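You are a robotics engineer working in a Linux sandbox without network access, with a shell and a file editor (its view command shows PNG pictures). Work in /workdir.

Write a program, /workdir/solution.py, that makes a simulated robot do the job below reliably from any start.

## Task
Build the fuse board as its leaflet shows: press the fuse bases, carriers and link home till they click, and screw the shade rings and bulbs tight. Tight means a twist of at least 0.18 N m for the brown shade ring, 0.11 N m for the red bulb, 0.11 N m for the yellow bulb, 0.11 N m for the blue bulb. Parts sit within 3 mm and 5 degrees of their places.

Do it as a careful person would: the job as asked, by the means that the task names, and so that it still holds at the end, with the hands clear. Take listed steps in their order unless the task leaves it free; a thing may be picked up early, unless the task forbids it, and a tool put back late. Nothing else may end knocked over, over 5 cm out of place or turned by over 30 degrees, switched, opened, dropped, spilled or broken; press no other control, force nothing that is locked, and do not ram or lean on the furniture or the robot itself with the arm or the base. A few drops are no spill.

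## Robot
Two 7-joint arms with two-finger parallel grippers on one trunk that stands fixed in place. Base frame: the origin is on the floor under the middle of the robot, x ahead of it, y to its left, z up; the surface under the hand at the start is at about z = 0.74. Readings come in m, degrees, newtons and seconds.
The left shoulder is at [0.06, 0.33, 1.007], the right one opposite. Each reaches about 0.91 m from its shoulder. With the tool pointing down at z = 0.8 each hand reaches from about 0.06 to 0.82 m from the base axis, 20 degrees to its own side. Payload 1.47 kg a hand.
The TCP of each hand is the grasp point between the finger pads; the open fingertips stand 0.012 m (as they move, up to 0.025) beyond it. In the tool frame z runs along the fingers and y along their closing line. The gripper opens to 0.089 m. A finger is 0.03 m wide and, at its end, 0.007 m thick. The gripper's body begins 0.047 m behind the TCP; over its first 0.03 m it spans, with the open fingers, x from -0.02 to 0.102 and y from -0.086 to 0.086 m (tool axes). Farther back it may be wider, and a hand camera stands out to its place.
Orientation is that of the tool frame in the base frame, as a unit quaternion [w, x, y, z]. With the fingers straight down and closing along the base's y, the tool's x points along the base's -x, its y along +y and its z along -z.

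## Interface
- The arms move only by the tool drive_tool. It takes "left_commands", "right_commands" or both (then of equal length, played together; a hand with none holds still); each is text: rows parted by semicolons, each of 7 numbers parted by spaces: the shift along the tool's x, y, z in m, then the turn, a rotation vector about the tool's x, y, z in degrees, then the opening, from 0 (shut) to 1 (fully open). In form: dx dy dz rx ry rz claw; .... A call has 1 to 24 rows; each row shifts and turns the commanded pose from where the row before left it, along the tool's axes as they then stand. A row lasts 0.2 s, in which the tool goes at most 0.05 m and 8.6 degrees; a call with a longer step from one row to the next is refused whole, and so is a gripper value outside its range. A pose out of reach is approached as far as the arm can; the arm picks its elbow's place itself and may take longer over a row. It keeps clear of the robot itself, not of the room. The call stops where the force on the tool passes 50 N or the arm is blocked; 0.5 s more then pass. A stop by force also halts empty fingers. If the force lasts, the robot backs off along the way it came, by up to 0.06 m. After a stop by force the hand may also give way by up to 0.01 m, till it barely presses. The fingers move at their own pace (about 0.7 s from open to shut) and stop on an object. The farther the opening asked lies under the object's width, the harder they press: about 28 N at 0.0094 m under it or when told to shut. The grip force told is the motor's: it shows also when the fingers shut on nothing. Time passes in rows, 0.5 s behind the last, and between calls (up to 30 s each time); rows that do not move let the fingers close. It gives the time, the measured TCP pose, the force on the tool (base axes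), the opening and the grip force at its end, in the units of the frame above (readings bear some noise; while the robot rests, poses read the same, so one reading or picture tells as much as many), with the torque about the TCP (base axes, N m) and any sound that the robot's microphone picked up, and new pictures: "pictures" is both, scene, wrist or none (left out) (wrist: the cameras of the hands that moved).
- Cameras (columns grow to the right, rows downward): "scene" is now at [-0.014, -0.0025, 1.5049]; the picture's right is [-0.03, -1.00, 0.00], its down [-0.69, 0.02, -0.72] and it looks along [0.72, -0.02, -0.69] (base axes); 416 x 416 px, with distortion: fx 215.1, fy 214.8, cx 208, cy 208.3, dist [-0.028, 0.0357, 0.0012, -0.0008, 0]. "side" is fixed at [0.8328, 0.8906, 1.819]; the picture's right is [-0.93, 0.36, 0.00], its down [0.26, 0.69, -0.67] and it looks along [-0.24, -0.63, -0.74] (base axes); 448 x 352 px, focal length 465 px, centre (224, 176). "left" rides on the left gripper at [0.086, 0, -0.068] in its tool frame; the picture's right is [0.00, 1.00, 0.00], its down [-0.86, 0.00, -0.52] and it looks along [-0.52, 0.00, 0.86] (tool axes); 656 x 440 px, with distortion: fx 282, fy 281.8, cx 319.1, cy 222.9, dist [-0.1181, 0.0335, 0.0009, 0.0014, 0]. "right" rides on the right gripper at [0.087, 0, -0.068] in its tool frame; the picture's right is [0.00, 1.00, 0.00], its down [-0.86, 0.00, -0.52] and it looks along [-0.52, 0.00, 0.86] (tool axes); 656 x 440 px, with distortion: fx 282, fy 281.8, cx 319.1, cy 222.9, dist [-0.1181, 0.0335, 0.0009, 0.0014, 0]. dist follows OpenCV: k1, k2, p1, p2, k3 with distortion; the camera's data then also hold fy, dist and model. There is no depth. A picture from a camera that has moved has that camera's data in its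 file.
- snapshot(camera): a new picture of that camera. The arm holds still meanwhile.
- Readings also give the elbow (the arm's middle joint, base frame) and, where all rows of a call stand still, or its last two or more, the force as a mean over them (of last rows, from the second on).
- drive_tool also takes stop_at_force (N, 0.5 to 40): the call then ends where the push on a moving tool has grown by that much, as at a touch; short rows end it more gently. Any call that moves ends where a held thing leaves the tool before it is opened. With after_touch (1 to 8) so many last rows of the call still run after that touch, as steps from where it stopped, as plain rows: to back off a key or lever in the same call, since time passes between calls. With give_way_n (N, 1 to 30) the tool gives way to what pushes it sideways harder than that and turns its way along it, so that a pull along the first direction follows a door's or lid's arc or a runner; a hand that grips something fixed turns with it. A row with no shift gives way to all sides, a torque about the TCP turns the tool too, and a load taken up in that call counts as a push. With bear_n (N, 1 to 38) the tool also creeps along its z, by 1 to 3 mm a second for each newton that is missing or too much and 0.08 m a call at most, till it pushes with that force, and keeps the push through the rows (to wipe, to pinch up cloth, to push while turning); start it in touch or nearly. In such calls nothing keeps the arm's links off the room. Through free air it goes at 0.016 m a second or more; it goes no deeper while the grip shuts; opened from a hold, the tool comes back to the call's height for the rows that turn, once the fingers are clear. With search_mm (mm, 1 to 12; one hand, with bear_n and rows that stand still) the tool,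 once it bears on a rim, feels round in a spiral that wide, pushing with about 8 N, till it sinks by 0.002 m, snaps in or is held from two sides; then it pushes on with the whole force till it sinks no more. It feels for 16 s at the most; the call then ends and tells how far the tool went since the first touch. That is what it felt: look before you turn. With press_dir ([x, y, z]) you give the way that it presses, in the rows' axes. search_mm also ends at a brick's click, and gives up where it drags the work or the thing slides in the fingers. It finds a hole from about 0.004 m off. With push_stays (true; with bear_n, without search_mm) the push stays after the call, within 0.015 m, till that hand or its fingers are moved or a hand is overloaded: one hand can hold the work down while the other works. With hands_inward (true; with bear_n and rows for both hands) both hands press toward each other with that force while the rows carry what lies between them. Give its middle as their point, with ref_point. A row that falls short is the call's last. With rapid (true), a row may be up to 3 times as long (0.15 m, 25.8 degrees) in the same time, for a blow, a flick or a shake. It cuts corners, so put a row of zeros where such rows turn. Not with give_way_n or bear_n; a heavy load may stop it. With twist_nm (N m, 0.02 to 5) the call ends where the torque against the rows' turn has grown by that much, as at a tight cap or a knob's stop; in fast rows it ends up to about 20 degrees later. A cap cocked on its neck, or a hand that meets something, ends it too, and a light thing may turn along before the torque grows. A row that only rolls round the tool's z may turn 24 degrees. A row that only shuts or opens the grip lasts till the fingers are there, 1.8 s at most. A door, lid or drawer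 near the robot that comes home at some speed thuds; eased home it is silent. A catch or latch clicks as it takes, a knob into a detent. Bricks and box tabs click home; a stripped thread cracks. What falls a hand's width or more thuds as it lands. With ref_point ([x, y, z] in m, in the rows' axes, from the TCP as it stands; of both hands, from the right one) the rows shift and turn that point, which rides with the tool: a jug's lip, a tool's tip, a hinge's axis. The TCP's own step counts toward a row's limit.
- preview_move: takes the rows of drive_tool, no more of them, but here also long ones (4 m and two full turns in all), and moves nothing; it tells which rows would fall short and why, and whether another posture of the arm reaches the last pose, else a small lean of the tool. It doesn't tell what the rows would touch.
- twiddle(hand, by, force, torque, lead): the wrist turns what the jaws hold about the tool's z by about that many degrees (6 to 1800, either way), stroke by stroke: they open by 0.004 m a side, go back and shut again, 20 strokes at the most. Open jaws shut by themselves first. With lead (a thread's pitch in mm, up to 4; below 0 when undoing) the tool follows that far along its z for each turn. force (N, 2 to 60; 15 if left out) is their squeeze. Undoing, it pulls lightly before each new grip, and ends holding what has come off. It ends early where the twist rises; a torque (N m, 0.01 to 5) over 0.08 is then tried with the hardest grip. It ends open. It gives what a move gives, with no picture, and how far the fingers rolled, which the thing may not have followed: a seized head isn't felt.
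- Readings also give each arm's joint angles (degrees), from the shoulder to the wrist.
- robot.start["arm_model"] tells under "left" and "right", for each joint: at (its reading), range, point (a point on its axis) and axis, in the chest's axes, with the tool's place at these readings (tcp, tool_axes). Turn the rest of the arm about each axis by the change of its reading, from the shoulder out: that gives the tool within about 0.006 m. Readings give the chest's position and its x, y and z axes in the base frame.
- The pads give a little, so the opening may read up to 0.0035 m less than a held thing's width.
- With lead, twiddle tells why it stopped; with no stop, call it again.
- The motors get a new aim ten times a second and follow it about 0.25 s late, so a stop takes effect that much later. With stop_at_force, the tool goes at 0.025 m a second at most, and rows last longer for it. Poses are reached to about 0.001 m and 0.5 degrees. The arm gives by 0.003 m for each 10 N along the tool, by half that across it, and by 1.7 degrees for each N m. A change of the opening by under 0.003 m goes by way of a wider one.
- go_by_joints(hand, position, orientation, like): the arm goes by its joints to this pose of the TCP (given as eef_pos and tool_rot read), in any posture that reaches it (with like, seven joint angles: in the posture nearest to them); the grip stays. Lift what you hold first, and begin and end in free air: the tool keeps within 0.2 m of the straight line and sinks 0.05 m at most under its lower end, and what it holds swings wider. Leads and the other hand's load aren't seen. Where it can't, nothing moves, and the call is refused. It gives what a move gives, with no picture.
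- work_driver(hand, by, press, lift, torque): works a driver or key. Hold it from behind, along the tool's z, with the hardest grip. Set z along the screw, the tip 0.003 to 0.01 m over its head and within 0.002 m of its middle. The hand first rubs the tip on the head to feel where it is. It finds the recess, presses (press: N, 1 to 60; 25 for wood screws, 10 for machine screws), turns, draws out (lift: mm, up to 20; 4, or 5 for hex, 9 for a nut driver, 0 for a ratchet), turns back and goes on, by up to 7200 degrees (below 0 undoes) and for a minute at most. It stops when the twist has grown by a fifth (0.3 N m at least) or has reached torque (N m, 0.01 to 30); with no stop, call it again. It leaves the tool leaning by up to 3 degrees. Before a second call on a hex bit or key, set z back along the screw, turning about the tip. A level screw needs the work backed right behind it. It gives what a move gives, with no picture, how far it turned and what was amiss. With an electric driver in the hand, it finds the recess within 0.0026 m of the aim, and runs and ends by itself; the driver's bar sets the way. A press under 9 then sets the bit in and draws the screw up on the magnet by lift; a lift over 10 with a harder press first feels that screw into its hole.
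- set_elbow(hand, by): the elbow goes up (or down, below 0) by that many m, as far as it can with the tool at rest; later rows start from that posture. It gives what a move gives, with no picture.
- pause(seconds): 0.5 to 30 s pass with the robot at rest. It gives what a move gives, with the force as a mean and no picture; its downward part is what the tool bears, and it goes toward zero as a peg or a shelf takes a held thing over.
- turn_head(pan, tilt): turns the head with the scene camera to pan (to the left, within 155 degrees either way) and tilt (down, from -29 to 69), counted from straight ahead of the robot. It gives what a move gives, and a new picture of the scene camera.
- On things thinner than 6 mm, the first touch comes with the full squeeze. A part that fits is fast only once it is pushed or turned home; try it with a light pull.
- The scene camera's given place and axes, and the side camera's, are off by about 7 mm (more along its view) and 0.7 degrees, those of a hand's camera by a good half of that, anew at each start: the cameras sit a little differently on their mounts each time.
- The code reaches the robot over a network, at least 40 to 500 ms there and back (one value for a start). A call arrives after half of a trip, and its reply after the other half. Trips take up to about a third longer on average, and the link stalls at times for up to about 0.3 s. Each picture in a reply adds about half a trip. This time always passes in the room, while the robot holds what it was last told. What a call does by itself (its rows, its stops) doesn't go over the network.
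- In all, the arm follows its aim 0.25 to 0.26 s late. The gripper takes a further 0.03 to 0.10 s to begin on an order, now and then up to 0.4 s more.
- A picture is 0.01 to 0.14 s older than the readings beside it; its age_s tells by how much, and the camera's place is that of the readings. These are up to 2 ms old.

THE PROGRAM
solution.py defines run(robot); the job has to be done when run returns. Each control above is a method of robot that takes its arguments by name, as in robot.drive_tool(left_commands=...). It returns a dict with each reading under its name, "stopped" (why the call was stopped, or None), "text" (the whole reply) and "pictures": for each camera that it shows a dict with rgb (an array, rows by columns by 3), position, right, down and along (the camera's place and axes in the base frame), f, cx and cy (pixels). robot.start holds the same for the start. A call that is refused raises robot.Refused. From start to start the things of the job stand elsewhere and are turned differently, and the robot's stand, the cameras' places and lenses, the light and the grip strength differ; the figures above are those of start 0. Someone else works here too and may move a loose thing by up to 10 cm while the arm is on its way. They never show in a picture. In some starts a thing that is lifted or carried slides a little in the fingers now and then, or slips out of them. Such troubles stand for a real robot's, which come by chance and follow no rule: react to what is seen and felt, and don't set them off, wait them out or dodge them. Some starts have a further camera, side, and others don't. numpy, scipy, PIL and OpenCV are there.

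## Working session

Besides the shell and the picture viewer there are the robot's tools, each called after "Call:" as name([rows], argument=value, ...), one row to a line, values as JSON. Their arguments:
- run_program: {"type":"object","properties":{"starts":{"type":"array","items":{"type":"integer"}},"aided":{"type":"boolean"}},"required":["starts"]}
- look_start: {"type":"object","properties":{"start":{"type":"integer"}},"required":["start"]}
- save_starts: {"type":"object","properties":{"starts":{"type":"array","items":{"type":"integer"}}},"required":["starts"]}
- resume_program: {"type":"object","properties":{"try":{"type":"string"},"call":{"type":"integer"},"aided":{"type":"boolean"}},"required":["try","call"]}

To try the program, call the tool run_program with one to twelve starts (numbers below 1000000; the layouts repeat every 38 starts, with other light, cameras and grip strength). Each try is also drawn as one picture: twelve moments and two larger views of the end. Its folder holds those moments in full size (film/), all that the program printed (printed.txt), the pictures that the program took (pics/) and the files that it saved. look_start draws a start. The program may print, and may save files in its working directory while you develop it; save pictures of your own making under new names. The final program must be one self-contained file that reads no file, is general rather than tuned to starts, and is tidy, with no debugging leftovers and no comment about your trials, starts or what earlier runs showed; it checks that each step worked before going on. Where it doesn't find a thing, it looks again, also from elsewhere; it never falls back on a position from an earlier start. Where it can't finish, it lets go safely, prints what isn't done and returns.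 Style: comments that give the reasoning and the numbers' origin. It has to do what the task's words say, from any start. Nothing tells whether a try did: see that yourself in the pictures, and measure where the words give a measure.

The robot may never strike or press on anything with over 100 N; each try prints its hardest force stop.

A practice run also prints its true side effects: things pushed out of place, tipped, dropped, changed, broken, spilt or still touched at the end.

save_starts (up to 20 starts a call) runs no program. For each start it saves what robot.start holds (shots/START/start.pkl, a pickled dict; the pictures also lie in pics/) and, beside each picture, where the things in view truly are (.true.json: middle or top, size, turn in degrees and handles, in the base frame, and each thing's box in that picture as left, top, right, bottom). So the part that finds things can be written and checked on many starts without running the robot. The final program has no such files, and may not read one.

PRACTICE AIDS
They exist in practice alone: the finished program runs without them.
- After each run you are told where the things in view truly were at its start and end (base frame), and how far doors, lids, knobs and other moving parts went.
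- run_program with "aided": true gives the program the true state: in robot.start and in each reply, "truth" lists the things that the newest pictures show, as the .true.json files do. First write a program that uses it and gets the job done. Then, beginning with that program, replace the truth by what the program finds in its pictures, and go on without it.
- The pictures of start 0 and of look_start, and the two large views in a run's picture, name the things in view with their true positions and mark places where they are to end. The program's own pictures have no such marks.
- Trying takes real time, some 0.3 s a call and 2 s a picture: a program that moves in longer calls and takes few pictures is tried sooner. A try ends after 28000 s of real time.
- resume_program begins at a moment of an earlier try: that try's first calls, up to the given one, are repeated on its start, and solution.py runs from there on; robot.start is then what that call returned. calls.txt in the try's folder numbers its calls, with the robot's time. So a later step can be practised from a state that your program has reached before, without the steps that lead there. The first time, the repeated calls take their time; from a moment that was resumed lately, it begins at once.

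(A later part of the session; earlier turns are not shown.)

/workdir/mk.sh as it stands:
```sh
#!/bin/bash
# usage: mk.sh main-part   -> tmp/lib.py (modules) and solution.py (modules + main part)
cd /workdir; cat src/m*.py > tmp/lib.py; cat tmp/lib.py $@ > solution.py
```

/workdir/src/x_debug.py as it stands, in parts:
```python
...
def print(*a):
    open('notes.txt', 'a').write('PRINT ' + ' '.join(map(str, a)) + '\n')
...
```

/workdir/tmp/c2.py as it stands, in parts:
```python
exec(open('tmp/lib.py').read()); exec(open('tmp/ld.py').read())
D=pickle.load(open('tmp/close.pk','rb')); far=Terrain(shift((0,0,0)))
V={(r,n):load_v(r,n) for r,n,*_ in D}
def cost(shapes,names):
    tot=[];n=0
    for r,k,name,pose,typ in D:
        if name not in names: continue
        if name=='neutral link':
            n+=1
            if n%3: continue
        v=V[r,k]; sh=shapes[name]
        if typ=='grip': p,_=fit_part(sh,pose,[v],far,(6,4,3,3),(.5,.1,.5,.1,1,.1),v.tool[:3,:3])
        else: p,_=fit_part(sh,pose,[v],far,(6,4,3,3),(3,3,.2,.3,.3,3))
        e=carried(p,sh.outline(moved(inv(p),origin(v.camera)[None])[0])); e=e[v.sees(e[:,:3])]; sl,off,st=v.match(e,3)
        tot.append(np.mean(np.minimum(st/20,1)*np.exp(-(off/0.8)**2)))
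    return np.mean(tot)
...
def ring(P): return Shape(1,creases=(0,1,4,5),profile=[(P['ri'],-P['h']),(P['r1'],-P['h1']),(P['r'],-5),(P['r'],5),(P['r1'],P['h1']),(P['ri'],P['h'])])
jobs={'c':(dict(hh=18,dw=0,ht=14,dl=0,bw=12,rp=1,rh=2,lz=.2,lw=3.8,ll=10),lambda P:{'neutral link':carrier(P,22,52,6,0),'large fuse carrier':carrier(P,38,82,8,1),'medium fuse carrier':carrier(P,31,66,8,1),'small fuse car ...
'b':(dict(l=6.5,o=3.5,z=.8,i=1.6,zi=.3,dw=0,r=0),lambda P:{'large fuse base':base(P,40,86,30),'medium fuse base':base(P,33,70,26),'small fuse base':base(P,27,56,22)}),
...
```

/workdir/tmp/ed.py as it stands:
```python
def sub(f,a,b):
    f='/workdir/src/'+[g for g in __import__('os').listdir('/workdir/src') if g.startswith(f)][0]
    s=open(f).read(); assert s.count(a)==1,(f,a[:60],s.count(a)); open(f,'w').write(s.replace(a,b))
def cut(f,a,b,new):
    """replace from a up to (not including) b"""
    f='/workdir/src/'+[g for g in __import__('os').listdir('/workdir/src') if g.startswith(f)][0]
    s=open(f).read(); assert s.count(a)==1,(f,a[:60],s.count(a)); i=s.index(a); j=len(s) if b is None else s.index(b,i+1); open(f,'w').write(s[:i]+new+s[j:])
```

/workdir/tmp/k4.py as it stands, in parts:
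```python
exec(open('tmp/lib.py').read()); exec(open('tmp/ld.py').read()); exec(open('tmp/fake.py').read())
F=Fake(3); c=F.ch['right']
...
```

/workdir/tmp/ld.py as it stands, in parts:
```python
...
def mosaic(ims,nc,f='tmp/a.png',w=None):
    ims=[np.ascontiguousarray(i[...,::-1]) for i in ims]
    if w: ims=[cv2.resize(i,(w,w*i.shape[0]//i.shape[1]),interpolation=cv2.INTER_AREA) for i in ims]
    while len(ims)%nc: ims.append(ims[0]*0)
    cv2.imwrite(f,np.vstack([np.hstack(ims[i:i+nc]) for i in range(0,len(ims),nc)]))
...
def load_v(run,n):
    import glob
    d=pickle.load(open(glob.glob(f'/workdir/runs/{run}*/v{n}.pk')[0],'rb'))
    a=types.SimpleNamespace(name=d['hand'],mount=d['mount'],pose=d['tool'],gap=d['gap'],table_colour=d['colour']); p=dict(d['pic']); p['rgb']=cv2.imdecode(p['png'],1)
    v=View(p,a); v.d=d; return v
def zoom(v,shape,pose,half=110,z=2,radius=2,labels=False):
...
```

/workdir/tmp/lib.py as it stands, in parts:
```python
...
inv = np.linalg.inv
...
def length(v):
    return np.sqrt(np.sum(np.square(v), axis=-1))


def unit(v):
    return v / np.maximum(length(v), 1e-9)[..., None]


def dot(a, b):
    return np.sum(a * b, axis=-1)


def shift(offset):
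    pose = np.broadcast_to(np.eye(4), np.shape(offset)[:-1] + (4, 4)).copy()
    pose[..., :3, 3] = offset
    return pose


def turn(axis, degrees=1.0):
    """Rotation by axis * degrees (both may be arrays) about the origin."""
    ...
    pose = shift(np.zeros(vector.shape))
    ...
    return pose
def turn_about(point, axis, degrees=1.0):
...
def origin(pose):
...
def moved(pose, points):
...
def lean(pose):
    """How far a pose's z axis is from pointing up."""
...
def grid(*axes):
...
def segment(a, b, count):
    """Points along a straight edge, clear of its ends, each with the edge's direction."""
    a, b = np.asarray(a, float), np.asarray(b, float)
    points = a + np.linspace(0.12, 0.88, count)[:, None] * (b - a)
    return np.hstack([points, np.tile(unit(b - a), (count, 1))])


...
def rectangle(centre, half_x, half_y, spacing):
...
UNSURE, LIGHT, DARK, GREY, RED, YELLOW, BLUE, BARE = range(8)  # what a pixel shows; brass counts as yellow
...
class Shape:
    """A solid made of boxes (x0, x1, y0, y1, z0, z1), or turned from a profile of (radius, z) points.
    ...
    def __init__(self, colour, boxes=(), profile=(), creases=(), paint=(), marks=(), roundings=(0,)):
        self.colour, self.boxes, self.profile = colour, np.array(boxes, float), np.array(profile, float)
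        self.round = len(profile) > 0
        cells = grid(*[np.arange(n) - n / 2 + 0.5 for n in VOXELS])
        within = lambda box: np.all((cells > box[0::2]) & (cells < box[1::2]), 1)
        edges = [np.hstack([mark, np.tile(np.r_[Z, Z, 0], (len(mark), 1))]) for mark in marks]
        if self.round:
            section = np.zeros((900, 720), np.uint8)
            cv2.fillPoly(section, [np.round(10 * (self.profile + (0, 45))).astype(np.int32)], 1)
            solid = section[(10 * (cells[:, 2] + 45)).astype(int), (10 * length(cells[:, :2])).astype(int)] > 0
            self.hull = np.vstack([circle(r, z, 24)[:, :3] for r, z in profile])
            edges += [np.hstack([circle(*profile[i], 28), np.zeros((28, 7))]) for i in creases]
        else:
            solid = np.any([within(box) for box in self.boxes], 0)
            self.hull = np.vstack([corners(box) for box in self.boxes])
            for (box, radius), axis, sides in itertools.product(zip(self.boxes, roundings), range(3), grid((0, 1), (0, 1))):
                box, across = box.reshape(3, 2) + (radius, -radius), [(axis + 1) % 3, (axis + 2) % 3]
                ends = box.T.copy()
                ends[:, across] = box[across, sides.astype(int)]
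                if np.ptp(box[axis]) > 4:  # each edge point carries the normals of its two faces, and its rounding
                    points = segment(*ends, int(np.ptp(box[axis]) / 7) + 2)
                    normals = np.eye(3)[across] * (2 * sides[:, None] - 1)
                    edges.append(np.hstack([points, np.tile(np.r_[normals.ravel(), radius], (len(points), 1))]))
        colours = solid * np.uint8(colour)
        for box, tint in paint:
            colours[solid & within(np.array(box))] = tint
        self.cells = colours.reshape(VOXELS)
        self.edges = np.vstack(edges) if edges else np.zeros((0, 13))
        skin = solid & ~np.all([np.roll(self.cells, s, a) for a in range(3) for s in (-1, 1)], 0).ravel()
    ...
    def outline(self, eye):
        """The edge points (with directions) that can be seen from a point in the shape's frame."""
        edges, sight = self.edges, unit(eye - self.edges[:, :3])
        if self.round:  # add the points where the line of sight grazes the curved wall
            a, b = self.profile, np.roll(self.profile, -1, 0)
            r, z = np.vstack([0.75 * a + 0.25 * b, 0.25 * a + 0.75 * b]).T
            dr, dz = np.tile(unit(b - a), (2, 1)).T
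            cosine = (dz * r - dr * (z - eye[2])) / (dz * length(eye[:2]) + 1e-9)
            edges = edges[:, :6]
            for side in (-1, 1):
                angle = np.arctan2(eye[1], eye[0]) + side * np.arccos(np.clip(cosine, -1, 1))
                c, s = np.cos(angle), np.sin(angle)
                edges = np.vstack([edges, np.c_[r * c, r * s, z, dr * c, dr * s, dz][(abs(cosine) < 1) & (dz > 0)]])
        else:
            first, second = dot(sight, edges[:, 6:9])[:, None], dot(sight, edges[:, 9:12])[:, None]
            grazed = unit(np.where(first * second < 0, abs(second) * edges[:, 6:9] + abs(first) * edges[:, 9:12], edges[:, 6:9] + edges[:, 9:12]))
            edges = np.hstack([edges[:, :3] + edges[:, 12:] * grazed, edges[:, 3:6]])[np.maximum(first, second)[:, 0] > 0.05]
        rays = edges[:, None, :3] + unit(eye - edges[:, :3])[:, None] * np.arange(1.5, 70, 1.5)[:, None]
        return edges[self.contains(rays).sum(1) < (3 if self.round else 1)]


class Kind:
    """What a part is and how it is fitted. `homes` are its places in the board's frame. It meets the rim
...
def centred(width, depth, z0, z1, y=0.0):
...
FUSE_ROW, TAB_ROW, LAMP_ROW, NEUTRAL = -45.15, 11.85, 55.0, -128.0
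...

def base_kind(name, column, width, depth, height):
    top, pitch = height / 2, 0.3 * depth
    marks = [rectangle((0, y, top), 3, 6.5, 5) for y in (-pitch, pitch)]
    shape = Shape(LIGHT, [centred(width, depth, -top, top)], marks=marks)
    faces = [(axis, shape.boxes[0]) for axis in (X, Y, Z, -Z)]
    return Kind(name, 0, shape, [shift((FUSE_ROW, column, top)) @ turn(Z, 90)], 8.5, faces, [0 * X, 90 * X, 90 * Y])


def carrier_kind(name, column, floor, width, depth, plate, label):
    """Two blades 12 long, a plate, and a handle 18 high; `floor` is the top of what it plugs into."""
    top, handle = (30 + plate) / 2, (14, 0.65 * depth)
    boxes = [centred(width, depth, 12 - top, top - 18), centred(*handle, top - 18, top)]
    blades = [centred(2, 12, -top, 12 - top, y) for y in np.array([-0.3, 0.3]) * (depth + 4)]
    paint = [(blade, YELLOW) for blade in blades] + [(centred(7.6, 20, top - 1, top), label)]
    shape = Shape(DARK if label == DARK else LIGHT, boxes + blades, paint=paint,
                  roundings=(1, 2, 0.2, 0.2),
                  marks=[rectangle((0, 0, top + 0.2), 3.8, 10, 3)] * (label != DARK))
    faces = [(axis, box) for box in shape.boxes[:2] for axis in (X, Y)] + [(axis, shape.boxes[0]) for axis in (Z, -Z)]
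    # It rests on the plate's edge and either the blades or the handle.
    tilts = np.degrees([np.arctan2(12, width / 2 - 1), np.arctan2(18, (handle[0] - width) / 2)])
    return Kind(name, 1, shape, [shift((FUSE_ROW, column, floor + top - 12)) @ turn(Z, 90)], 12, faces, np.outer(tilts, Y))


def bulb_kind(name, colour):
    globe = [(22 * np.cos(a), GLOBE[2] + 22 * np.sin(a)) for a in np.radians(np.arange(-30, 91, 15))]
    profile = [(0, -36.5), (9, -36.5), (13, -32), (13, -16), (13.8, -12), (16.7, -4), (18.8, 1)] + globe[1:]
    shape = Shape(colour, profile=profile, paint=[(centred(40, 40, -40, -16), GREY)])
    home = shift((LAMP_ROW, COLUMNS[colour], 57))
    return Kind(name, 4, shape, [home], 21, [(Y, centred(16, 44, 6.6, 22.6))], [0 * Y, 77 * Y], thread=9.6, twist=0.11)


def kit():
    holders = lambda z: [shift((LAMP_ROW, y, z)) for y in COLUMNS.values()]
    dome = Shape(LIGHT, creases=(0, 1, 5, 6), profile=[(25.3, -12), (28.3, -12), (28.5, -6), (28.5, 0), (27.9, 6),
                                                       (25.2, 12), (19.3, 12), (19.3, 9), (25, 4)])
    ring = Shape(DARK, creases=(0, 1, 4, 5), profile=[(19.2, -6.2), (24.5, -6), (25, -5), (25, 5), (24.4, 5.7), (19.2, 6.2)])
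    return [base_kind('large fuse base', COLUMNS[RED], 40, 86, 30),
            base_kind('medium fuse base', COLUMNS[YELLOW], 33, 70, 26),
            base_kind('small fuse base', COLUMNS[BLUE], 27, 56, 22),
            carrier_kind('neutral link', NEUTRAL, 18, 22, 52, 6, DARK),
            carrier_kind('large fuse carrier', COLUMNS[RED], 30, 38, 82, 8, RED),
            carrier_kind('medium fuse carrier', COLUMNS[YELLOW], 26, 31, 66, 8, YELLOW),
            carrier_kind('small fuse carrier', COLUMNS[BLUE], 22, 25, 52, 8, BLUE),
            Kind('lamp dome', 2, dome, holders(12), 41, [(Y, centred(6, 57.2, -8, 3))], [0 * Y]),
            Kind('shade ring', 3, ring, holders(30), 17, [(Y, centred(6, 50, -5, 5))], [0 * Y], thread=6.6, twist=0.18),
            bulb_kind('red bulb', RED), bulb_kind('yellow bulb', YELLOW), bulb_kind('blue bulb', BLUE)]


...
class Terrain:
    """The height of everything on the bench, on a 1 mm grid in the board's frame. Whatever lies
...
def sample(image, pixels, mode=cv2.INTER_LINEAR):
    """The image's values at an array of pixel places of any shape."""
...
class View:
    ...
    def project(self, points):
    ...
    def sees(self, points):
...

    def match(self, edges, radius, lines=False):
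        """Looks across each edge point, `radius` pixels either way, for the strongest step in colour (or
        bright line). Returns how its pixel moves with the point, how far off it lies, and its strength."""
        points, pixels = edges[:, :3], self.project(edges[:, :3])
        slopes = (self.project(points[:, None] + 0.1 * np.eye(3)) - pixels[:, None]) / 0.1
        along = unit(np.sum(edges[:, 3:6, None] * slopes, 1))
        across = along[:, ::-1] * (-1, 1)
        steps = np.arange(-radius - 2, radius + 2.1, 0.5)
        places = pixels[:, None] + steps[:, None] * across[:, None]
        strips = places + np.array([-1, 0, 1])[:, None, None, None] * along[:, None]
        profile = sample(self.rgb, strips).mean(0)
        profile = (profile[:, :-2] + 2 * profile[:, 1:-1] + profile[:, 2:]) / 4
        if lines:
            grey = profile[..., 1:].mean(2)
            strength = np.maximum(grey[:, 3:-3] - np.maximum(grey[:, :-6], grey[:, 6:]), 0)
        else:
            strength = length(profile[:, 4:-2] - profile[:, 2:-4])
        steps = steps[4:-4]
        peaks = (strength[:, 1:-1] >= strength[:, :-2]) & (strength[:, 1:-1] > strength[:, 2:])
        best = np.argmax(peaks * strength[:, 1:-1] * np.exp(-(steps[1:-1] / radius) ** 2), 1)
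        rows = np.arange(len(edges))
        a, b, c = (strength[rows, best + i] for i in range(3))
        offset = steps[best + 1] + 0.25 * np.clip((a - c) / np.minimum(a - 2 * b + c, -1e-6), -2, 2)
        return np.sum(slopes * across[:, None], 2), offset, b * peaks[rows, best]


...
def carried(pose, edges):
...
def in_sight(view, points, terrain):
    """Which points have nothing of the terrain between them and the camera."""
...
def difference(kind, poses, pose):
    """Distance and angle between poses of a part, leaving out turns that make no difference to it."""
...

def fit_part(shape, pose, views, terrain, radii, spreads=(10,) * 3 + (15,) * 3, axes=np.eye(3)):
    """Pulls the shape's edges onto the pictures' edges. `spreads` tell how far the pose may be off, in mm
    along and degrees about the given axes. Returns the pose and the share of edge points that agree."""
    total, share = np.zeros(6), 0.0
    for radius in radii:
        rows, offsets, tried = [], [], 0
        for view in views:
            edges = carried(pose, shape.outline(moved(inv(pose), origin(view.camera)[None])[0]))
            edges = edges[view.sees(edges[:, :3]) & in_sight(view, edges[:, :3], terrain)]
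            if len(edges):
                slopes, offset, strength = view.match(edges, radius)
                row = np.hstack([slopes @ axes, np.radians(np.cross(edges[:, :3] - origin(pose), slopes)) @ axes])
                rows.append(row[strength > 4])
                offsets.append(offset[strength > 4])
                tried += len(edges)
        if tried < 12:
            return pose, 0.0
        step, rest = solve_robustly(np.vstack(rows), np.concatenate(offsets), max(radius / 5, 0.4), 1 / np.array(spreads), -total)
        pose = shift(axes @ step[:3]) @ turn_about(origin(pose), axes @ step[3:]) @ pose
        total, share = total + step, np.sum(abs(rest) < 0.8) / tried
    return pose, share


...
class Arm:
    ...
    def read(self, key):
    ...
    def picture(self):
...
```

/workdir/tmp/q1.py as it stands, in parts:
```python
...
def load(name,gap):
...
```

```bash
cd /workdir; cat > tmp/e.py <<'EOF'
exec(open('/workdir/tmp/ed.py').read())
cut('m1','def base_kind','def bulb_kind','''def base_kind(name, column, width, depth, height):
    """A block with two slots in its top, each between two brass strips."""
    top, pitch = height / 2, 0.3 * depth
    marks = [segment((x, y - 5.9, top), (x, y + 5.9, top), 4) for x, y in grid((-3.8, -1.6, 1.6, 3.8), (-pitch, pitch))]
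    shape = Shape(LIGHT, [centred(width, depth, -top, top)], marks=marks, roundings=(0.6,))
    faces = [(axis, shape.boxes[0]) for axis in (X, Y, Z, -Z)]
    return Kind(name, 0, shape, [shift((FUSE_ROW, column, top)) @ turn(Z, 90)], 8.5, faces, [0 * X, 90 * X, 90 * Y])


def carrier_kind(name, column, floor, width, depth, plate, label):
    """Two blades 12 long, a plate, and a handle 18 high; `floor` is the top of what it plugs into."""
    top, handle = (30 + plate) / 2, (13.6, 0.65 * depth)
    boxes = [centred(width, depth, 12 - top, top - 18), centred(*handle, top - 18, top - 0.6)]
    blades = [centred(2, 12, -top, 12 - top, y) for y in np.array([-0.3, 0.3]) * (depth + 4)]
    paint = [(blade, YELLOW) for blade in blades] + [(centred(7.6, 20, top - 2, top), label)]
    shape = Shape(DARK if label == DARK else LIGHT, boxes + blades, paint=paint, roundings=(1, 4, 0.2, 0.2),
                  marks=[rectangle((0, 0, top + 0.5), 3.8, 10, 3)] * (label != DARK))
    faces = [(axis, box) for box in shape.boxes[:2] for axis in (X, Y)] + [(axis, shape.boxes[0]) for axis in (Z, -Z)]
    # It rests on the plate's edge and either the blades or the handle; the narrow link only on the handle.
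    tilts = np.degrees([np.arctan2(18, (handle[0] - width) / 2), np.arctan2(12, width / 2 - 1)])[:1 if label == DARK else 2]
    return Kind(name, 1, shape, [shift((FUSE_ROW, column, floor + top - 12)) @ turn(Z, 90)], 12, faces, np.outer(tilts, Y))


''')
cut('m1','    dome = Shape','    return [base_kind','''    dome = Shape(LIGHT, creases=(0, 1, 4, 5), profile=[(25.3, -12), (28.8, -12), (28.8, 0), (28.2, 6),
                                                       (24.9, 12), (19.6, 12), (19.6, 9), (25, 4)])
    ring = Shape(DARK, creases=(0, 1, 4, 5), profile=[(19.2, -6.5), (23.5, -6.5), (25.3, -5), (25.3, 5), (23.5, 6.5), (19.2, 6.5)])
''')
EOF
python3 tmp/e.py; ./mk.sh src/x_debug.py
cat > tmp/q4.py <<'EOF'
exec(open('tmp/lib.py').read()); exec(open('tmp/ld.py').read())
K={k.name:k for k in kit()}; D=pickle.load(open('tmp/close.pk','rb')); far=Terrain(shift((0,0,0))); ims=[]; seen={}
for r,k,name,pose,typ in D:
    if typ!=sys.argv[1]: continue
    seen[name]=seen.get(name,0)+1
    if seen[name]>(2 if 'link' in name or 'carrier' in name or 'dome' in name else 1): continue
    v=load_v(r,k); sh=K[name].shape
    p,s=fit_part(sh,pose,[v],far,(6,4,3,3),(.5,.1,.5,.1,1,.1),v.tool[:3,:3])
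    im=zoom(v,sh,p,105,2); cv2.putText(im,f'{r[-1]}:{k} {s:.2f}',(4,16),0,0.55,(255,255,0),1); ims.append(im)
mosaic(ims[:12],3)
EOF
python3 tmp/q4.py grip
```

```text
(no output)
```

View /workdir/tmp/a.png

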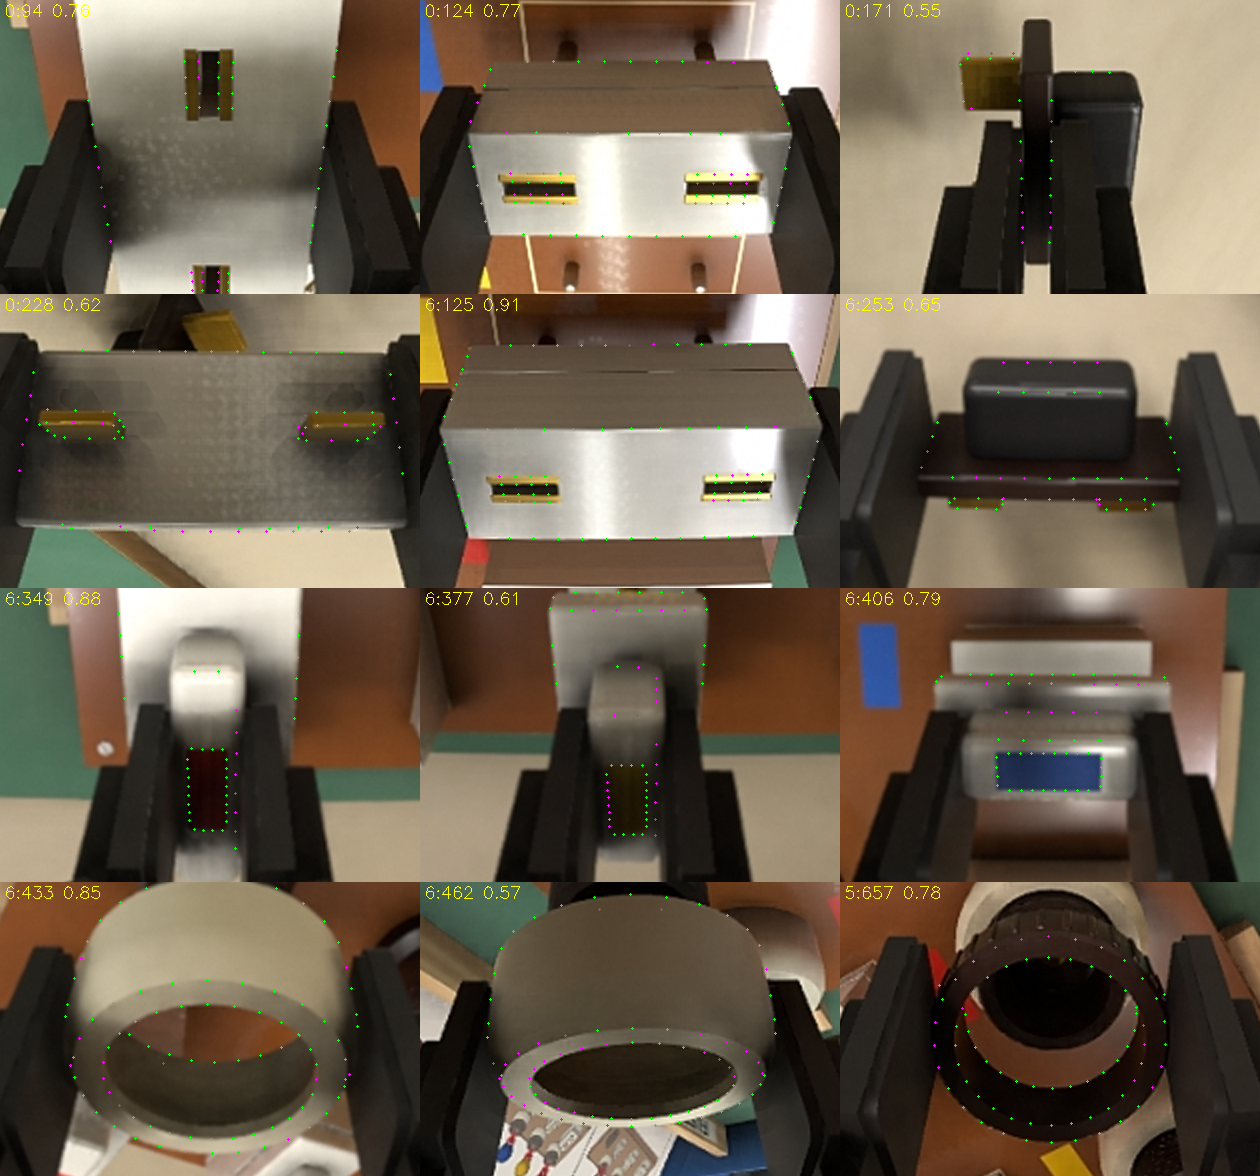

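```bash
cd /workdir; cat > tmp/e.py <<'EOF'
exec(open('/workdir/tmp/ed.py').read())
sub('m5','''def fit_part(shape''','''def seen_edges(shape, pose, view, terrain):
    edges = carried(pose, shape.outline(moved(inv(pose), origin(view.camera)[None])[0]))
    return edges[view.sees(edges[:, :3]) & in_sight(view, edges[:, :3], terrain)]


def nudged(pose, axes, steps):
    """The pose shifted along, and turned about, the given axes; a step is 3 lengths and 3 angles."""
    return shift(steps[..., :3] @ axes.T) @ turn_about(origin(pose), steps[..., 3:] @ axes.T) @ pose


def fit_part(shape''')
sub('m5','''            edges = carried(pose, shape.outline(moved(inv(pose), origin(view.camera)[None])[0]))
            edges = edges[view.sees(edges[:, :3]) & in_sight(view, edges[:, :3], terrain)]
''','''            edges = seen_edges(shape, pose, view, terrain)
''')
sub('m5','''        pose = shift(axes @ step[:3]) @ turn_about(origin(pose), axes @ step[3:]) @ pose
        total, share = total + step, np.sum(abs(rest) < 0.8) / tried
    return pose, share
''','''        pose, total, share = nudged(pose, axes, step), total + step, np.sum(abs(rest) < 0.8) / tried
    return pose, share


def relocate(shape, expected, view, terrain, reach, spreads, axes=np.eye(3)):
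    """Finds a part in one close picture. It is most likely within `spreads` of the expected pose, but all
    poses within `reach` are tried; one of those has to fit clearly better. Returns pose and score (up to 1)."""
    def score(pose):  # strong edges count more, and so do those that would show a shift
        edges = seen_edges(shape, pose, view, terrain)
        if len(edges) < 8:
            return 0.0
        slopes, offset, strength = view.match(edges, 3)
        weights = length(unit(slopes) @ axes * (reach[:3] > 0)) + 0.1
        return np.sum(weights * np.minimum(strength / 16, 1) * np.exp(-(offset / 1.1) ** 2)) / (weights.sum() + 3)

    reach, stride = np.array(reach), np.repeat((1.5, 3.5), 3)
    steps = stride * grid(*[np.arange(-n, n + 1) for n in np.round(reach / stride)])
    edges = shape.outline(moved(inv(expected), origin(view.camera)[None])[0])
    rough = view.edge_support(nudged(expected, axes, steps), edges)
    best = fit_part(shape, expected, [view], terrain, (5, 4, 3, 2, 2), spreads, axes)[0]
    best, top, margin = best, score(best), 0.08
    for _ in range(5):
        step = steps[rough.argmax()]
        rough[abs((steps - step) / stride).max(1) < 2.5] = -1
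        pose = fit_part(shape, nudged(expected, axes, step), [view], terrain, (5, 4, 3, 2, 2), np.maximum(spreads, reach / 4), axes)[0]
        if score(pose) > top + margin:
            best, top, margin = pose, score(pose), 0
    return best, top
''')
sub('m4','''    def match(self, edges''','''    def edge_support(self, poses, edges):
        """For each of many poses, how far the picture has edges (of the right direction) near the shape's."""
        dy, dx = np.gradient(cv2.GaussianBlur(np.float32(self.rgb), (0, 0), 0.8), axis=(0, 1))
        tensor = cv2.GaussianBlur(np.dstack([dot(dx, dx), dot(dx, dy), dot(dy, dy)]), (0, 0), 1.2)
        support = []
        for batch in np.array_split(poses, len(poses) // 500 + 1):
            points = moved(batch, edges[:, :3])
            pixels, seen = self.project(points), self.sees(points)
            x, y = np.moveaxis(unit(self.project(moved(batch, edges[:, :3] + edges[:, 3:6])) - pixels), -1, 0)
            xx, xy, yy = np.moveaxis(sample(tensor, pixels), -1, 0)
            across = (xx - yy) * (y * y - x * x) - 4 * xy * x * y  # squared slope across the edge, less that along it
            support.append(np.sum(seen * across / (xx + yy + 30), 1) / (seen.sum(1) + 15))
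        return np.concatenate(support)

    def match(self, edges''')
EOF
python3 tmp/e.py; ./mk.sh src/x_debug.py
cat > tmp/q5.py <<'EOF'
exec(open('tmp/lib.py').read()); exec(open('tmp/ld.py').read())
K={k.name:k for k in kit()}; D=pickle.load(open('tmp/close.pk','rb')); far=Terrain(shift((0,0,0))); R=np.random.default_rng(0); t0=time.time(); n=0;bad=0
for r,k,name,pose,typ in D:
    if typ!=sys.argv[1]: continue
    v=load_v(r,k); kind=K[name]; sh=kind.shape
    if typ=='grip': ax,reach,sp=v.tool[:3,:3],(12,0,12,0,21,0),(.6,.1,.6,.1,1.2,.1)
    else: ax,reach,sp=np.eye(3),(9,9,0,0,0,10*(not sh.round or lean(pose)>20)),(2,2,.2,.4,.4,2)
    p,s=relocate(sh,pose,v,far,reach,sp,ax); out=f'{r[-1]}:{k} {name[:14]:14} {s:.2f} d {difference(kind,p,pose)[0]:.1f}/{difference(kind,p,pose)[1]:.1f} |'
    for i in range(4):
        st=R.uniform(-1,1,6)*np.array(reach)*(0.25,0.5,0.8,0.8)[i]; q,s2=relocate(sh,nudged(p,ax,st),v,far,reach,sp,ax); d=difference(kind,q,p); n+=1
        if d[0]>1 or d[1]>3: out+=f' [{i}: {d[0]:.1f}/{d[1]:.0f} {s2:.2f}]'; bad+=1
    if typ=='confirm':
        out+=' away '+' '.join(f'{relocate(sh,shift(30*unit(R.normal(size=3)*(1,1,0)))@pose,v,far,reach,sp,ax)[1]:.2f}' for _ in range(2))
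    print(out)
print(bad,n,time.time()-t0)
EOF
python3 tmp/q5.py grip > tmp/o1.txt & python3 tmp/q5.py confirm > tmp/o2.txt; wait; cat tmp/o1.txt tmp/o2.txt
```

```text
0:94 large fuse bas 0.75 d 0.2/0.4 |
0:124 small fuse bas 0.69 d 0.1/0.4 |
0:171 neutral link   0.50 d 0.4/0.3 | [0: 6.2/2 0.49] [1: 1.2/1 0.50] [2: 1.3/0 0.49]
0:228 medium fuse ca 0.57 d 0.1/0.5 |
6:96 large fuse bas 0.79 d 0.8/0.2 |
6:125 medium fuse ba 0.82 d 0.8/0.6 |
6:154 small fuse bas 0.80 d 1.1/0.1 |
6:253 neutral link   0.59 d 0.4/1.1 | [0: 2.4/1 0.64] [1: 5.7/8 0.68] [2: 4.4/8 0.68] [3: 3.0/1 0.67]
6:293 neutral link   0.69 d 0.5/0.7 | [0: 2.2/0 0.72] [1: 5.1/9 0.75] [3: 2.4/0 0.72]
6:318 neutral link   0.40 d 0.5/0.0 | [0: 2.9/5 0.45] [1: 3.1/5 0.46] [2: 2.7/5 0.45] [3: 3.7/6 0.45]
6:349 large fuse car 0.81 d 0.3/0.3 |
6:377 medium fuse ca 0.44 d 0.5/0.2 | [1: 5.8/8 0.52] [3: 5.2/8 0.50]
6:406 small fuse car 0.68 d 0.4/1.0 |
6:433 lamp dome      0.82 d 0.6/0.0 |
6:462 lamp dome      0.55 d 1.6/0.1 |
6:493 lamp dome      0.72 d 1.2/0.1 |
3:94 large fuse bas 0.79 d 1.0/0.1 |
3:123 medium fuse ba 0.77 d 0.4/0.0 |
3:150 small fuse bas 0.78 d 0.2/0.3 |
3:177 neutral link   0.58 d 0.1/0.4 | [0: 2.9/4 0.54]
5:95 large fuse bas 0.86 d 0.3/0.0 |
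5:127 medium fuse ba 0.85 d 0.1/0.5 |
5:154 small fuse bas 0.86 d 0.5/0.0 |
5:253 neutral link   0.80 d 3.7/5.9 |
5:500 neutral link   0.54 d 0.6/0.5 | [0: 2.6/1 0.56] [1: 5.6/0 0.52] [2: 1.0/0 0.54] [3: 4.7/8 0.60]
5:521 neutral link   0.53 d 0.7/0.2 | [0: 4.1/9 0.60] [1: 4.7/8 0.60] [2: 1.0/0 0.53] [3: 4.3/8 0.60]
5:542 neutral link   0.55 d 1.2/0.6 | [0: 0.9/4 0.55] [1: 4.3/9 0.55] [2: 3.4/9 0.56] [3: 3.9/9 0.58]
5:566 lamp dome      0.80 d 0.4/0.2 |
5:596 lamp dome      0.81 d 0.8/0.2 |
5:624 lamp dome      0.65 d 0.5/0.5 |
5:657 shade ring     0.64 d 0.6/0.4 | [1: 1.3/1 0.64] [2: 1.3/1 0.64] [3: 1.1/1 0.64]
32 124 21.290992736816406
0:84 large fuse bas 0.91 d 0.4/0.2 | away 0.26 0.30
0:113 small fuse bas 0.86 d 0.4/0.2 | away 0.36 0.17
0:137 neutral link   0.49 d 0.9/0.5 | [1: 1.3/4 0.45] away 0.14 0.31
0:159 neutral link   0.76 d 0.5/0.2 | away 0.16 0.13
0:189 large fuse car 0.69 d 1.1/1.0 | away 0.24 0.27
0:220 medium fuse ca 0.81 d 0.3/0.1 | away 0.22 0.31
0:256 neutral link   0.59 d 0.5/0.6 | away 0.24 0.15
6:85 large fuse bas 0.85 d 0.3/0.2 | away 0.20 0.21
6:114 medium fuse ba 0.80 d 0.2/0.2 | away 0.28 0.24
6:143 small fuse bas 0.79 d 0.4/0.6 | away 0.32 0.24
6:172 neutral link   0.61 d 0.8/0.2 | away 0.20 0.04
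6:196 neutral link   0.64 d 1.0/0.1 | away 0.23 0.23
6:242 neutral link   0.72 d 2.0/0.3 | away 0.35 0.11
6:282 neutral link   0.73 d 0.7/0.2 | away 0.29 0.28
6:306 neutral link   0.68 d 1.7/0.5 | away 0.36 0.23
6:337 large fuse car 0.82 d 1.0/0.9 | away 0.28 0.37
6:365 medium fuse ca 0.82 d 0.7/0.4 | away 0.27 0.27
6:394 small fuse car 0.73 d 0.4/0.3 | away 0.32 0.28
6:421 lamp dome      0.69 d 0.3/0.2 | away 0.12 0.10
6:450 lamp dome      0.82 d 0.4/0.2 | away 0.22 0.13
6:481 lamp dome      0.84 d 0.8/0.0 | away 0.13 0.14
6:510 shade ring     0.74 d 0.5/0.1 | away 0.18 0.05
3:84 large fuse bas 0.87 d 0.4/0.2 | away 0.29 0.13
3:112 medium fuse ba 0.88 d 0.2/0.2 | away 0.33 0.23
3:138 small fuse bas 0.79 d 0.1/0.1 | away 0.21 0.18
3:165 neutral link   0.78 d 0.6/0.3 | away 0.27 0.19
3:223 neutral link   0.74 d 0.7/0.3 | away 0.27 0.27
5:84 large fuse bas 0.86 d 0.3/0.3 | away 0.29 0.25
5:115 medium fuse ba 0.90 d 0.2/0.1 | away 0.24 0.33
5:143 small fuse bas 0.80 d 0.3/0.3 | away 0.33 0.35
5:170 neutral link   0.61 d 1.0/0.3 | away 0.17 0.22
5:194 neutral link   0.64 d 0.6/0.2 | away 0.21 0.32
5:242 neutral link   0.54 d 0.0/0.1 | away 0.15 0.26
5:282 neutral link   0.79 d 0.6/0.3 | away 0.17 0.15
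5:308 neutral link   0.80 d 0.5/0.1 | away 0.14 0.13
5:334 neutral link   0.83 d 0.3/0.1 | away 0.25 0.20
5:360 neutral link   0.81 d 0.5/0.1 | away 0.31 0.37
5:386 neutral link   0.81 d 0.2/0.1 | away 0.19 0.28
5:412 neutral link   0.81 d 0.2/0.1 | away 0.10 0.25
5:438 neutral link   0.84 d 0.3/0.3 | away 0.15 0.20
5:464 neutral link   0.83 d 0.4/0.2 | away 0.31 0.19
5:490 neutral link   0.67 d 0.6/0.1 | away 0.22 0.15
5:511 neutral link   0.67 d 0.5/0.2 | away 0.28 0.30
5:532 neutral link   0.64 d 1.5/0.1 | away 0.30 0.11
5:554 lamp dome      0.78 d 0.5/0.1 | away 0.11 0.08
5:584 lamp dome      0.81 d 0.9/0.2 | away 0.10 0.12
5:613 lamp dome      0.77 d 0.2/0.1 | away 0.11 0.09
5:645 shade ring     0.70 d 0.3/0.1 | away 0.09 0.19
1 192 27.83699131011963
```

```bash
cd /workdir; cat > tmp/q4.py <<'EOF'
exec(open('tmp/lib.py').read()); exec(open('tmp/ld.py').read())
K={k.name:k for k in kit()}; D=pickle.load(open('tmp/close.pk','rb')); far=Terrain(shift((0,0,0))); ims=[]
for r,k,name,pose,typ in D:
    if f'{r[-1]}:{k}' not in sys.argv[1:]: continue
    v=load_v(r,k); sh=K[name].shape
    v.rgb=np.uint8(255*(v.rgb/255.)**0.6)
    p,s=fit_part(sh,pose,[v],far,(6,4,3,3),(.5,.1,.5,.1,1,.1),v.tool[:3,:3]) if typ=='grip' else fit_part(sh,pose,[v],far,(6,4,3,3),(2,2,.2,.4,.4,2))
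    im=zoom(v,sh,p,80,4); cv2.putText(im,f'{r[-1]}:{k} {s:.2f}',(4,16),0,0.55,(255,255,0),1); ims.append(im)
mosaic(ims[:12],2)
EOF
python3 tmp/q4.py 6:253 6:318 5:500 5:253
```

```text
(no output)
```

View /workdir/tmp/a.png

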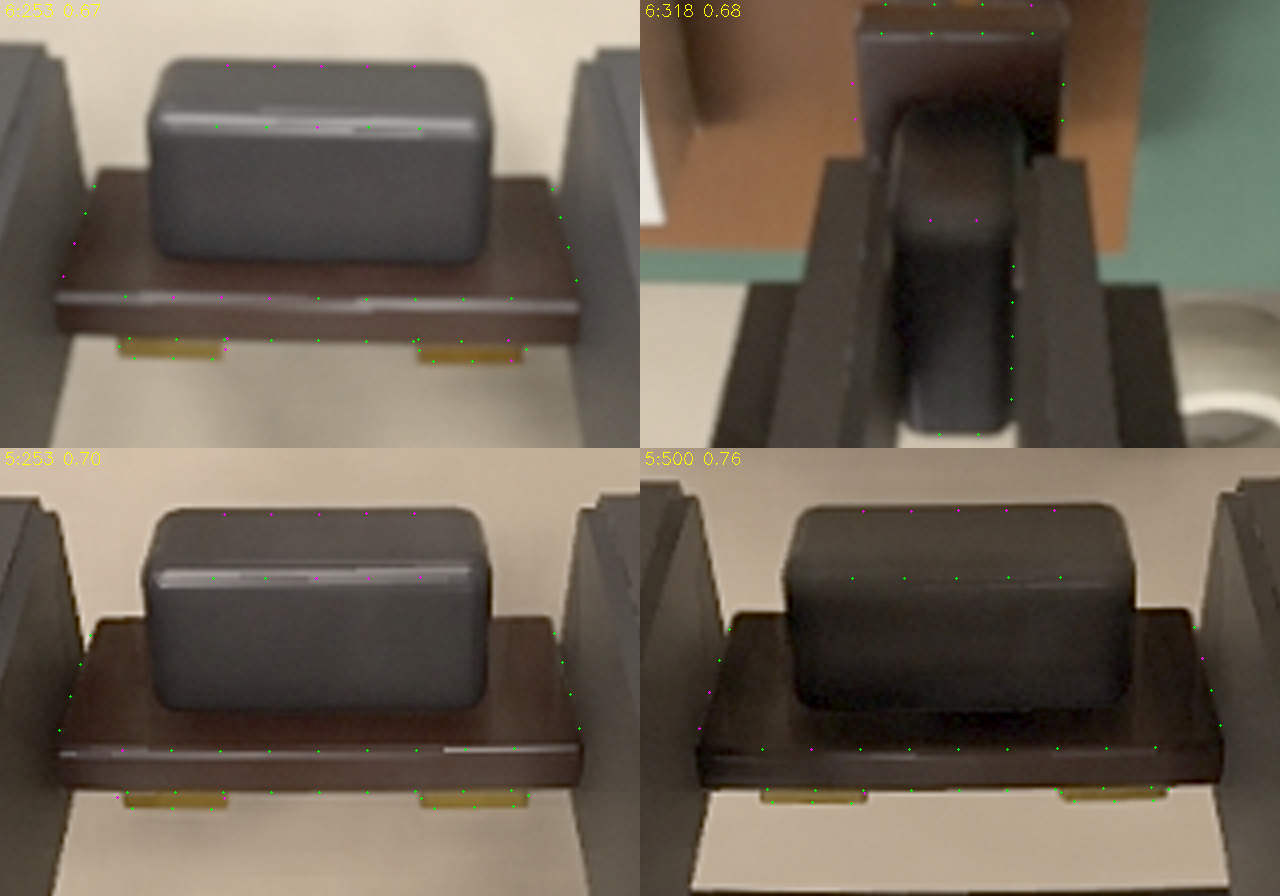

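```bash
cd /workdir; cat > tmp/e.py <<'EOF'
exec(open('/workdir/tmp/ed.py').read())
sub('m1','''        within = lambda box: np.all((cells > box[0::2]) & (cells < box[1::2]), 1)
''','''        within = lambda box, radius=0.0: length(cells - np.clip(cells, box[0::2] + radius, box[1::2] - radius)) <= 0.85 * radius
''')
sub('m1','''np.any([within(box) for box in self.boxes], 0)''','''np.any([within(box, radius) for box, radius in zip(self.boxes, roundings)], 0)''')
sub('m1','''int(np.ptp(box[axis]) / 7) + 2)''','''int(np.ptp(box[axis]) / 5) + 2)''')
sub('m1','''(3 if self.round else 1)]''','''(3 if self.round else 2)]''')
sub('m0','''np.linspace(0.12, 0.88, count)[:, None]''','''(np.arange(count)[:, None] + 0.5) / count''')
EOF
python3 tmp/e.py; ./mk.sh src/x_debug.py
sed -i "s/'c':(dict(hh=18,dw=0,ht=14,dl=0,bw=12,rp=1,rh=2,lz=.2,lw=3.8,ll=10)/'l':(dict(hh=18,dw=0,ht=14,dl=0,bw=12,rp=1,rh=3,lz=0,lw=3.8,ll=10),lambda P:{'neutral link':carrier(P,22,52,6,0)}),'c':(dict(hh=18,dw=0,ht=14,dl=0,bw=12,rp=1,rh=3,lz=.2,lw=3.8,ll=10)/; s/lambda P:{'neutral link':carrier(P,22,52,6,0),'large fuse carrier'/lambda P:{'large fuse carrier'/; s/if n%3: continue/if n%2 and typ!='grip': continue/" tmp/c2.py
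(timeout 550 python3 tmp/c2.py l > tmp/o1.txt &  timeout 550 python3 tmp/c2.py c > tmp/o2.txt; wait); cat tmp/o1.txt tmp/o2.txt
```

```text
l 0.5569570443548302
l 0.575 {'hh': 17.4, 'dw': -0.3, 'ht': 13.7, 'dl': 0, 'bw': 12, 'rp': 1, 'rh': 2.4, 'lz': 0, 'lw': 3.8, 'll': 10}
c 0.6105152124408978
c 0.621 {'hh': 18, 'dw': 0, 'ht': 14, 'dl': 0, 'bw': 12, 'rp': 1.3, 'rh': 2.4, 'lz': 0.2, 'lw': 3.8, 'll': 10}
```

```bash
cd /workdir; cat > tmp/e.py <<'EOF'
exec(open('/workdir/tmp/ed.py').read())
sub('m1','(13.6, 0.65 * depth)','(14, 0.65 * depth)')
sub('m1','top - 18, top - 0.6)]','top - 18, top)]')
sub('m1','centred(7.6, 20, top - 2, top)','centred(7.6, 20, top - 1, top)')
sub('m1','roundings=(1, 4, 0.2, 0.2)','roundings=(1.1, 2.5, 0.2, 0.2)')
sub('m1','(0, 0, top + 0.5)','(0, 0, top + 0.2)')
EOF
python3 tmp/e.py; ./mk.sh src/x_debug.py; python3 tmp/q5.py grip > tmp/o1.txt & python3 tmp/q5.py confirm > tmp/o2.txt; wait; cat tmp/o1.txt; awk '{print $0}' tmp/o2.txt | grep -i "link\|carr\|^[0-9]* [0-9]" | cut -c1-80 | paste - - | head -20
```

```text
0:94 large fuse bas 0.73 d 0.2/0.4 |
0:124 small fuse bas 0.69 d 0.1/0.4 |
0:171 neutral link   0.55 d 0.1/0.2 | [1: 0.9/3 0.64] [3: 0.7/3 0.62]
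0:228 medium fuse ca 0.55 d 0.3/0.7 |
6:96 large fuse bas 0.83 d 0.8/0.2 |
6:125 medium fuse ba 0.81 d 0.9/0.7 |
6:154 small fuse bas 0.82 d 1.4/0.1 |
6:253 neutral link   0.55 d 0.4/1.1 | [0: 2.1/1 0.58] [3: 1.3/1 0.59]
6:293 neutral link   0.61 d 0.1/1.1 | [1: 0.9/7 0.65]
6:318 neutral link   0.40 d 4.9/3.2 | [1: 1.1/1 0.42]
6:349 large fuse car 0.71 d 0.5/0.2 |
6:377 medium fuse ca 0.57 d 1.6/5.2 | [2: 2.7/3 0.51]
6:406 small fuse car 0.72 d 0.5/0.7 |
6:433 lamp dome      0.82 d 0.6/0.0 |
6:462 lamp dome      0.55 d 1.6/0.1 |
6:493 lamp dome      0.72 d 1.2/0.1 |
3:94 large fuse bas 0.82 d 1.0/0.1 |
3:123 medium fuse ba 0.78 d 0.4/0.1 |
3:150 small fuse bas 0.83 d 0.3/0.3 |
3:177 neutral link   0.60 d 0.1/1.5 | [0: 2.8/4 0.57] [1: 1.3/0 0.60]
5:95 large fuse bas 0.86 d 0.3/0.0 |
5:127 medium fuse ba 0.87 d 0.1/0.5 |
5:154 small fuse bas 0.86 d 0.5/0.1 |
5:253 neutral link   0.65 d 0.7/0.7 | [0: 1.2/1 0.60]
5:500 neutral link   0.57 d 0.8/1.0 | [0: 0.5/5 0.60]
5:521 neutral link   0.55 d 1.0/0.7 | [0: 2.1/0 0.57] [1: 1.2/0 0.60] [3: 1.1/0 0.60]
5:542 neutral link   0.54 d 1.5/1.2 | [0: 1.0/0 0.61] [1: 1.0/0 0.61] [2: 1.0/0 0.61]
5:566 lamp dome      0.80 d 0.4/0.2 |
5:596 lamp dome      0.81 d 0.8/0.2 |
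5:624 lamp dome      0.65 d 0.5/0.5 |
5:657 shade ring     0.64 d 0.6/0.4 | [1: 1.3/1 0.64] [2: 1.3/1 0.64] [3: 1.1/1 0.64]
20 124 24.407417058944702
0:137 neutral link   0.63 d 0.9/0.1 | away 0.20 0.22	0:159 neutral link   0.71 d 0.7/0.3 | away 0.13 0.14
0:256 neutral link   0.61 d 0.7/0.4 | away 0.17 0.13	6:172 neutral link   0.58 d 0.9/0.3 | away 0.21 0.08
6:196 neutral link   0.58 d 0.9/0.2 | away 0.20 0.22	6:242 neutral link   0.72 d 2.0/0.6 | away 0.27 0.18
6:282 neutral link   0.71 d 0.9/0.1 | away 0.25 0.27	6:306 neutral link   0.70 d 1.5/0.5 | away 0.22 0.29
3:165 neutral link   0.75 d 0.6/0.3 | away 0.30 0.10	3:223 neutral link   0.65 d 0.6/0.2 | away 0.19 0.18
5:170 neutral link   0.57 d 0.8/0.3 | away 0.17 0.21	5:194 neutral link   0.57 d 0.6/0.1 | away 0.17 0.31
5:242 neutral link   0.67 d 0.2/0.4 | away 0.20 0.13	5:282 neutral link   0.76 d 0.5/0.1 | away 0.21 0.07
5:308 neutral link   0.74 d 0.5/0.1 | away 0.16 0.12	5:334 neutral link   0.78 d 0.2/0.0 | away 0.19 0.10
5:360 neutral link   0.78 d 0.5/0.1 | away 0.18 0.26	5:386 neutral link   0.80 d 0.3/0.2 | away 0.22 0.12
5:412 neutral link   0.75 d 0.2/0.1 | away 0.10 0.14	5:438 neutral link   0.76 d 0.3/0.3 | away 0.18 0.13
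5:464 neutral link   0.77 d 0.5/0.3 | away 0.19 0.14	5:490 neutral link   0.68 d 0.6/0.3 | away 0.12 0.11
5:511 neutral link   0.64 d 0.6/0.4 | away 0.25 0.24	5:532 neutral link   0.62 d 1.4/0.1 | away 0.19 0.13
0 192 31.744779109954834	
```

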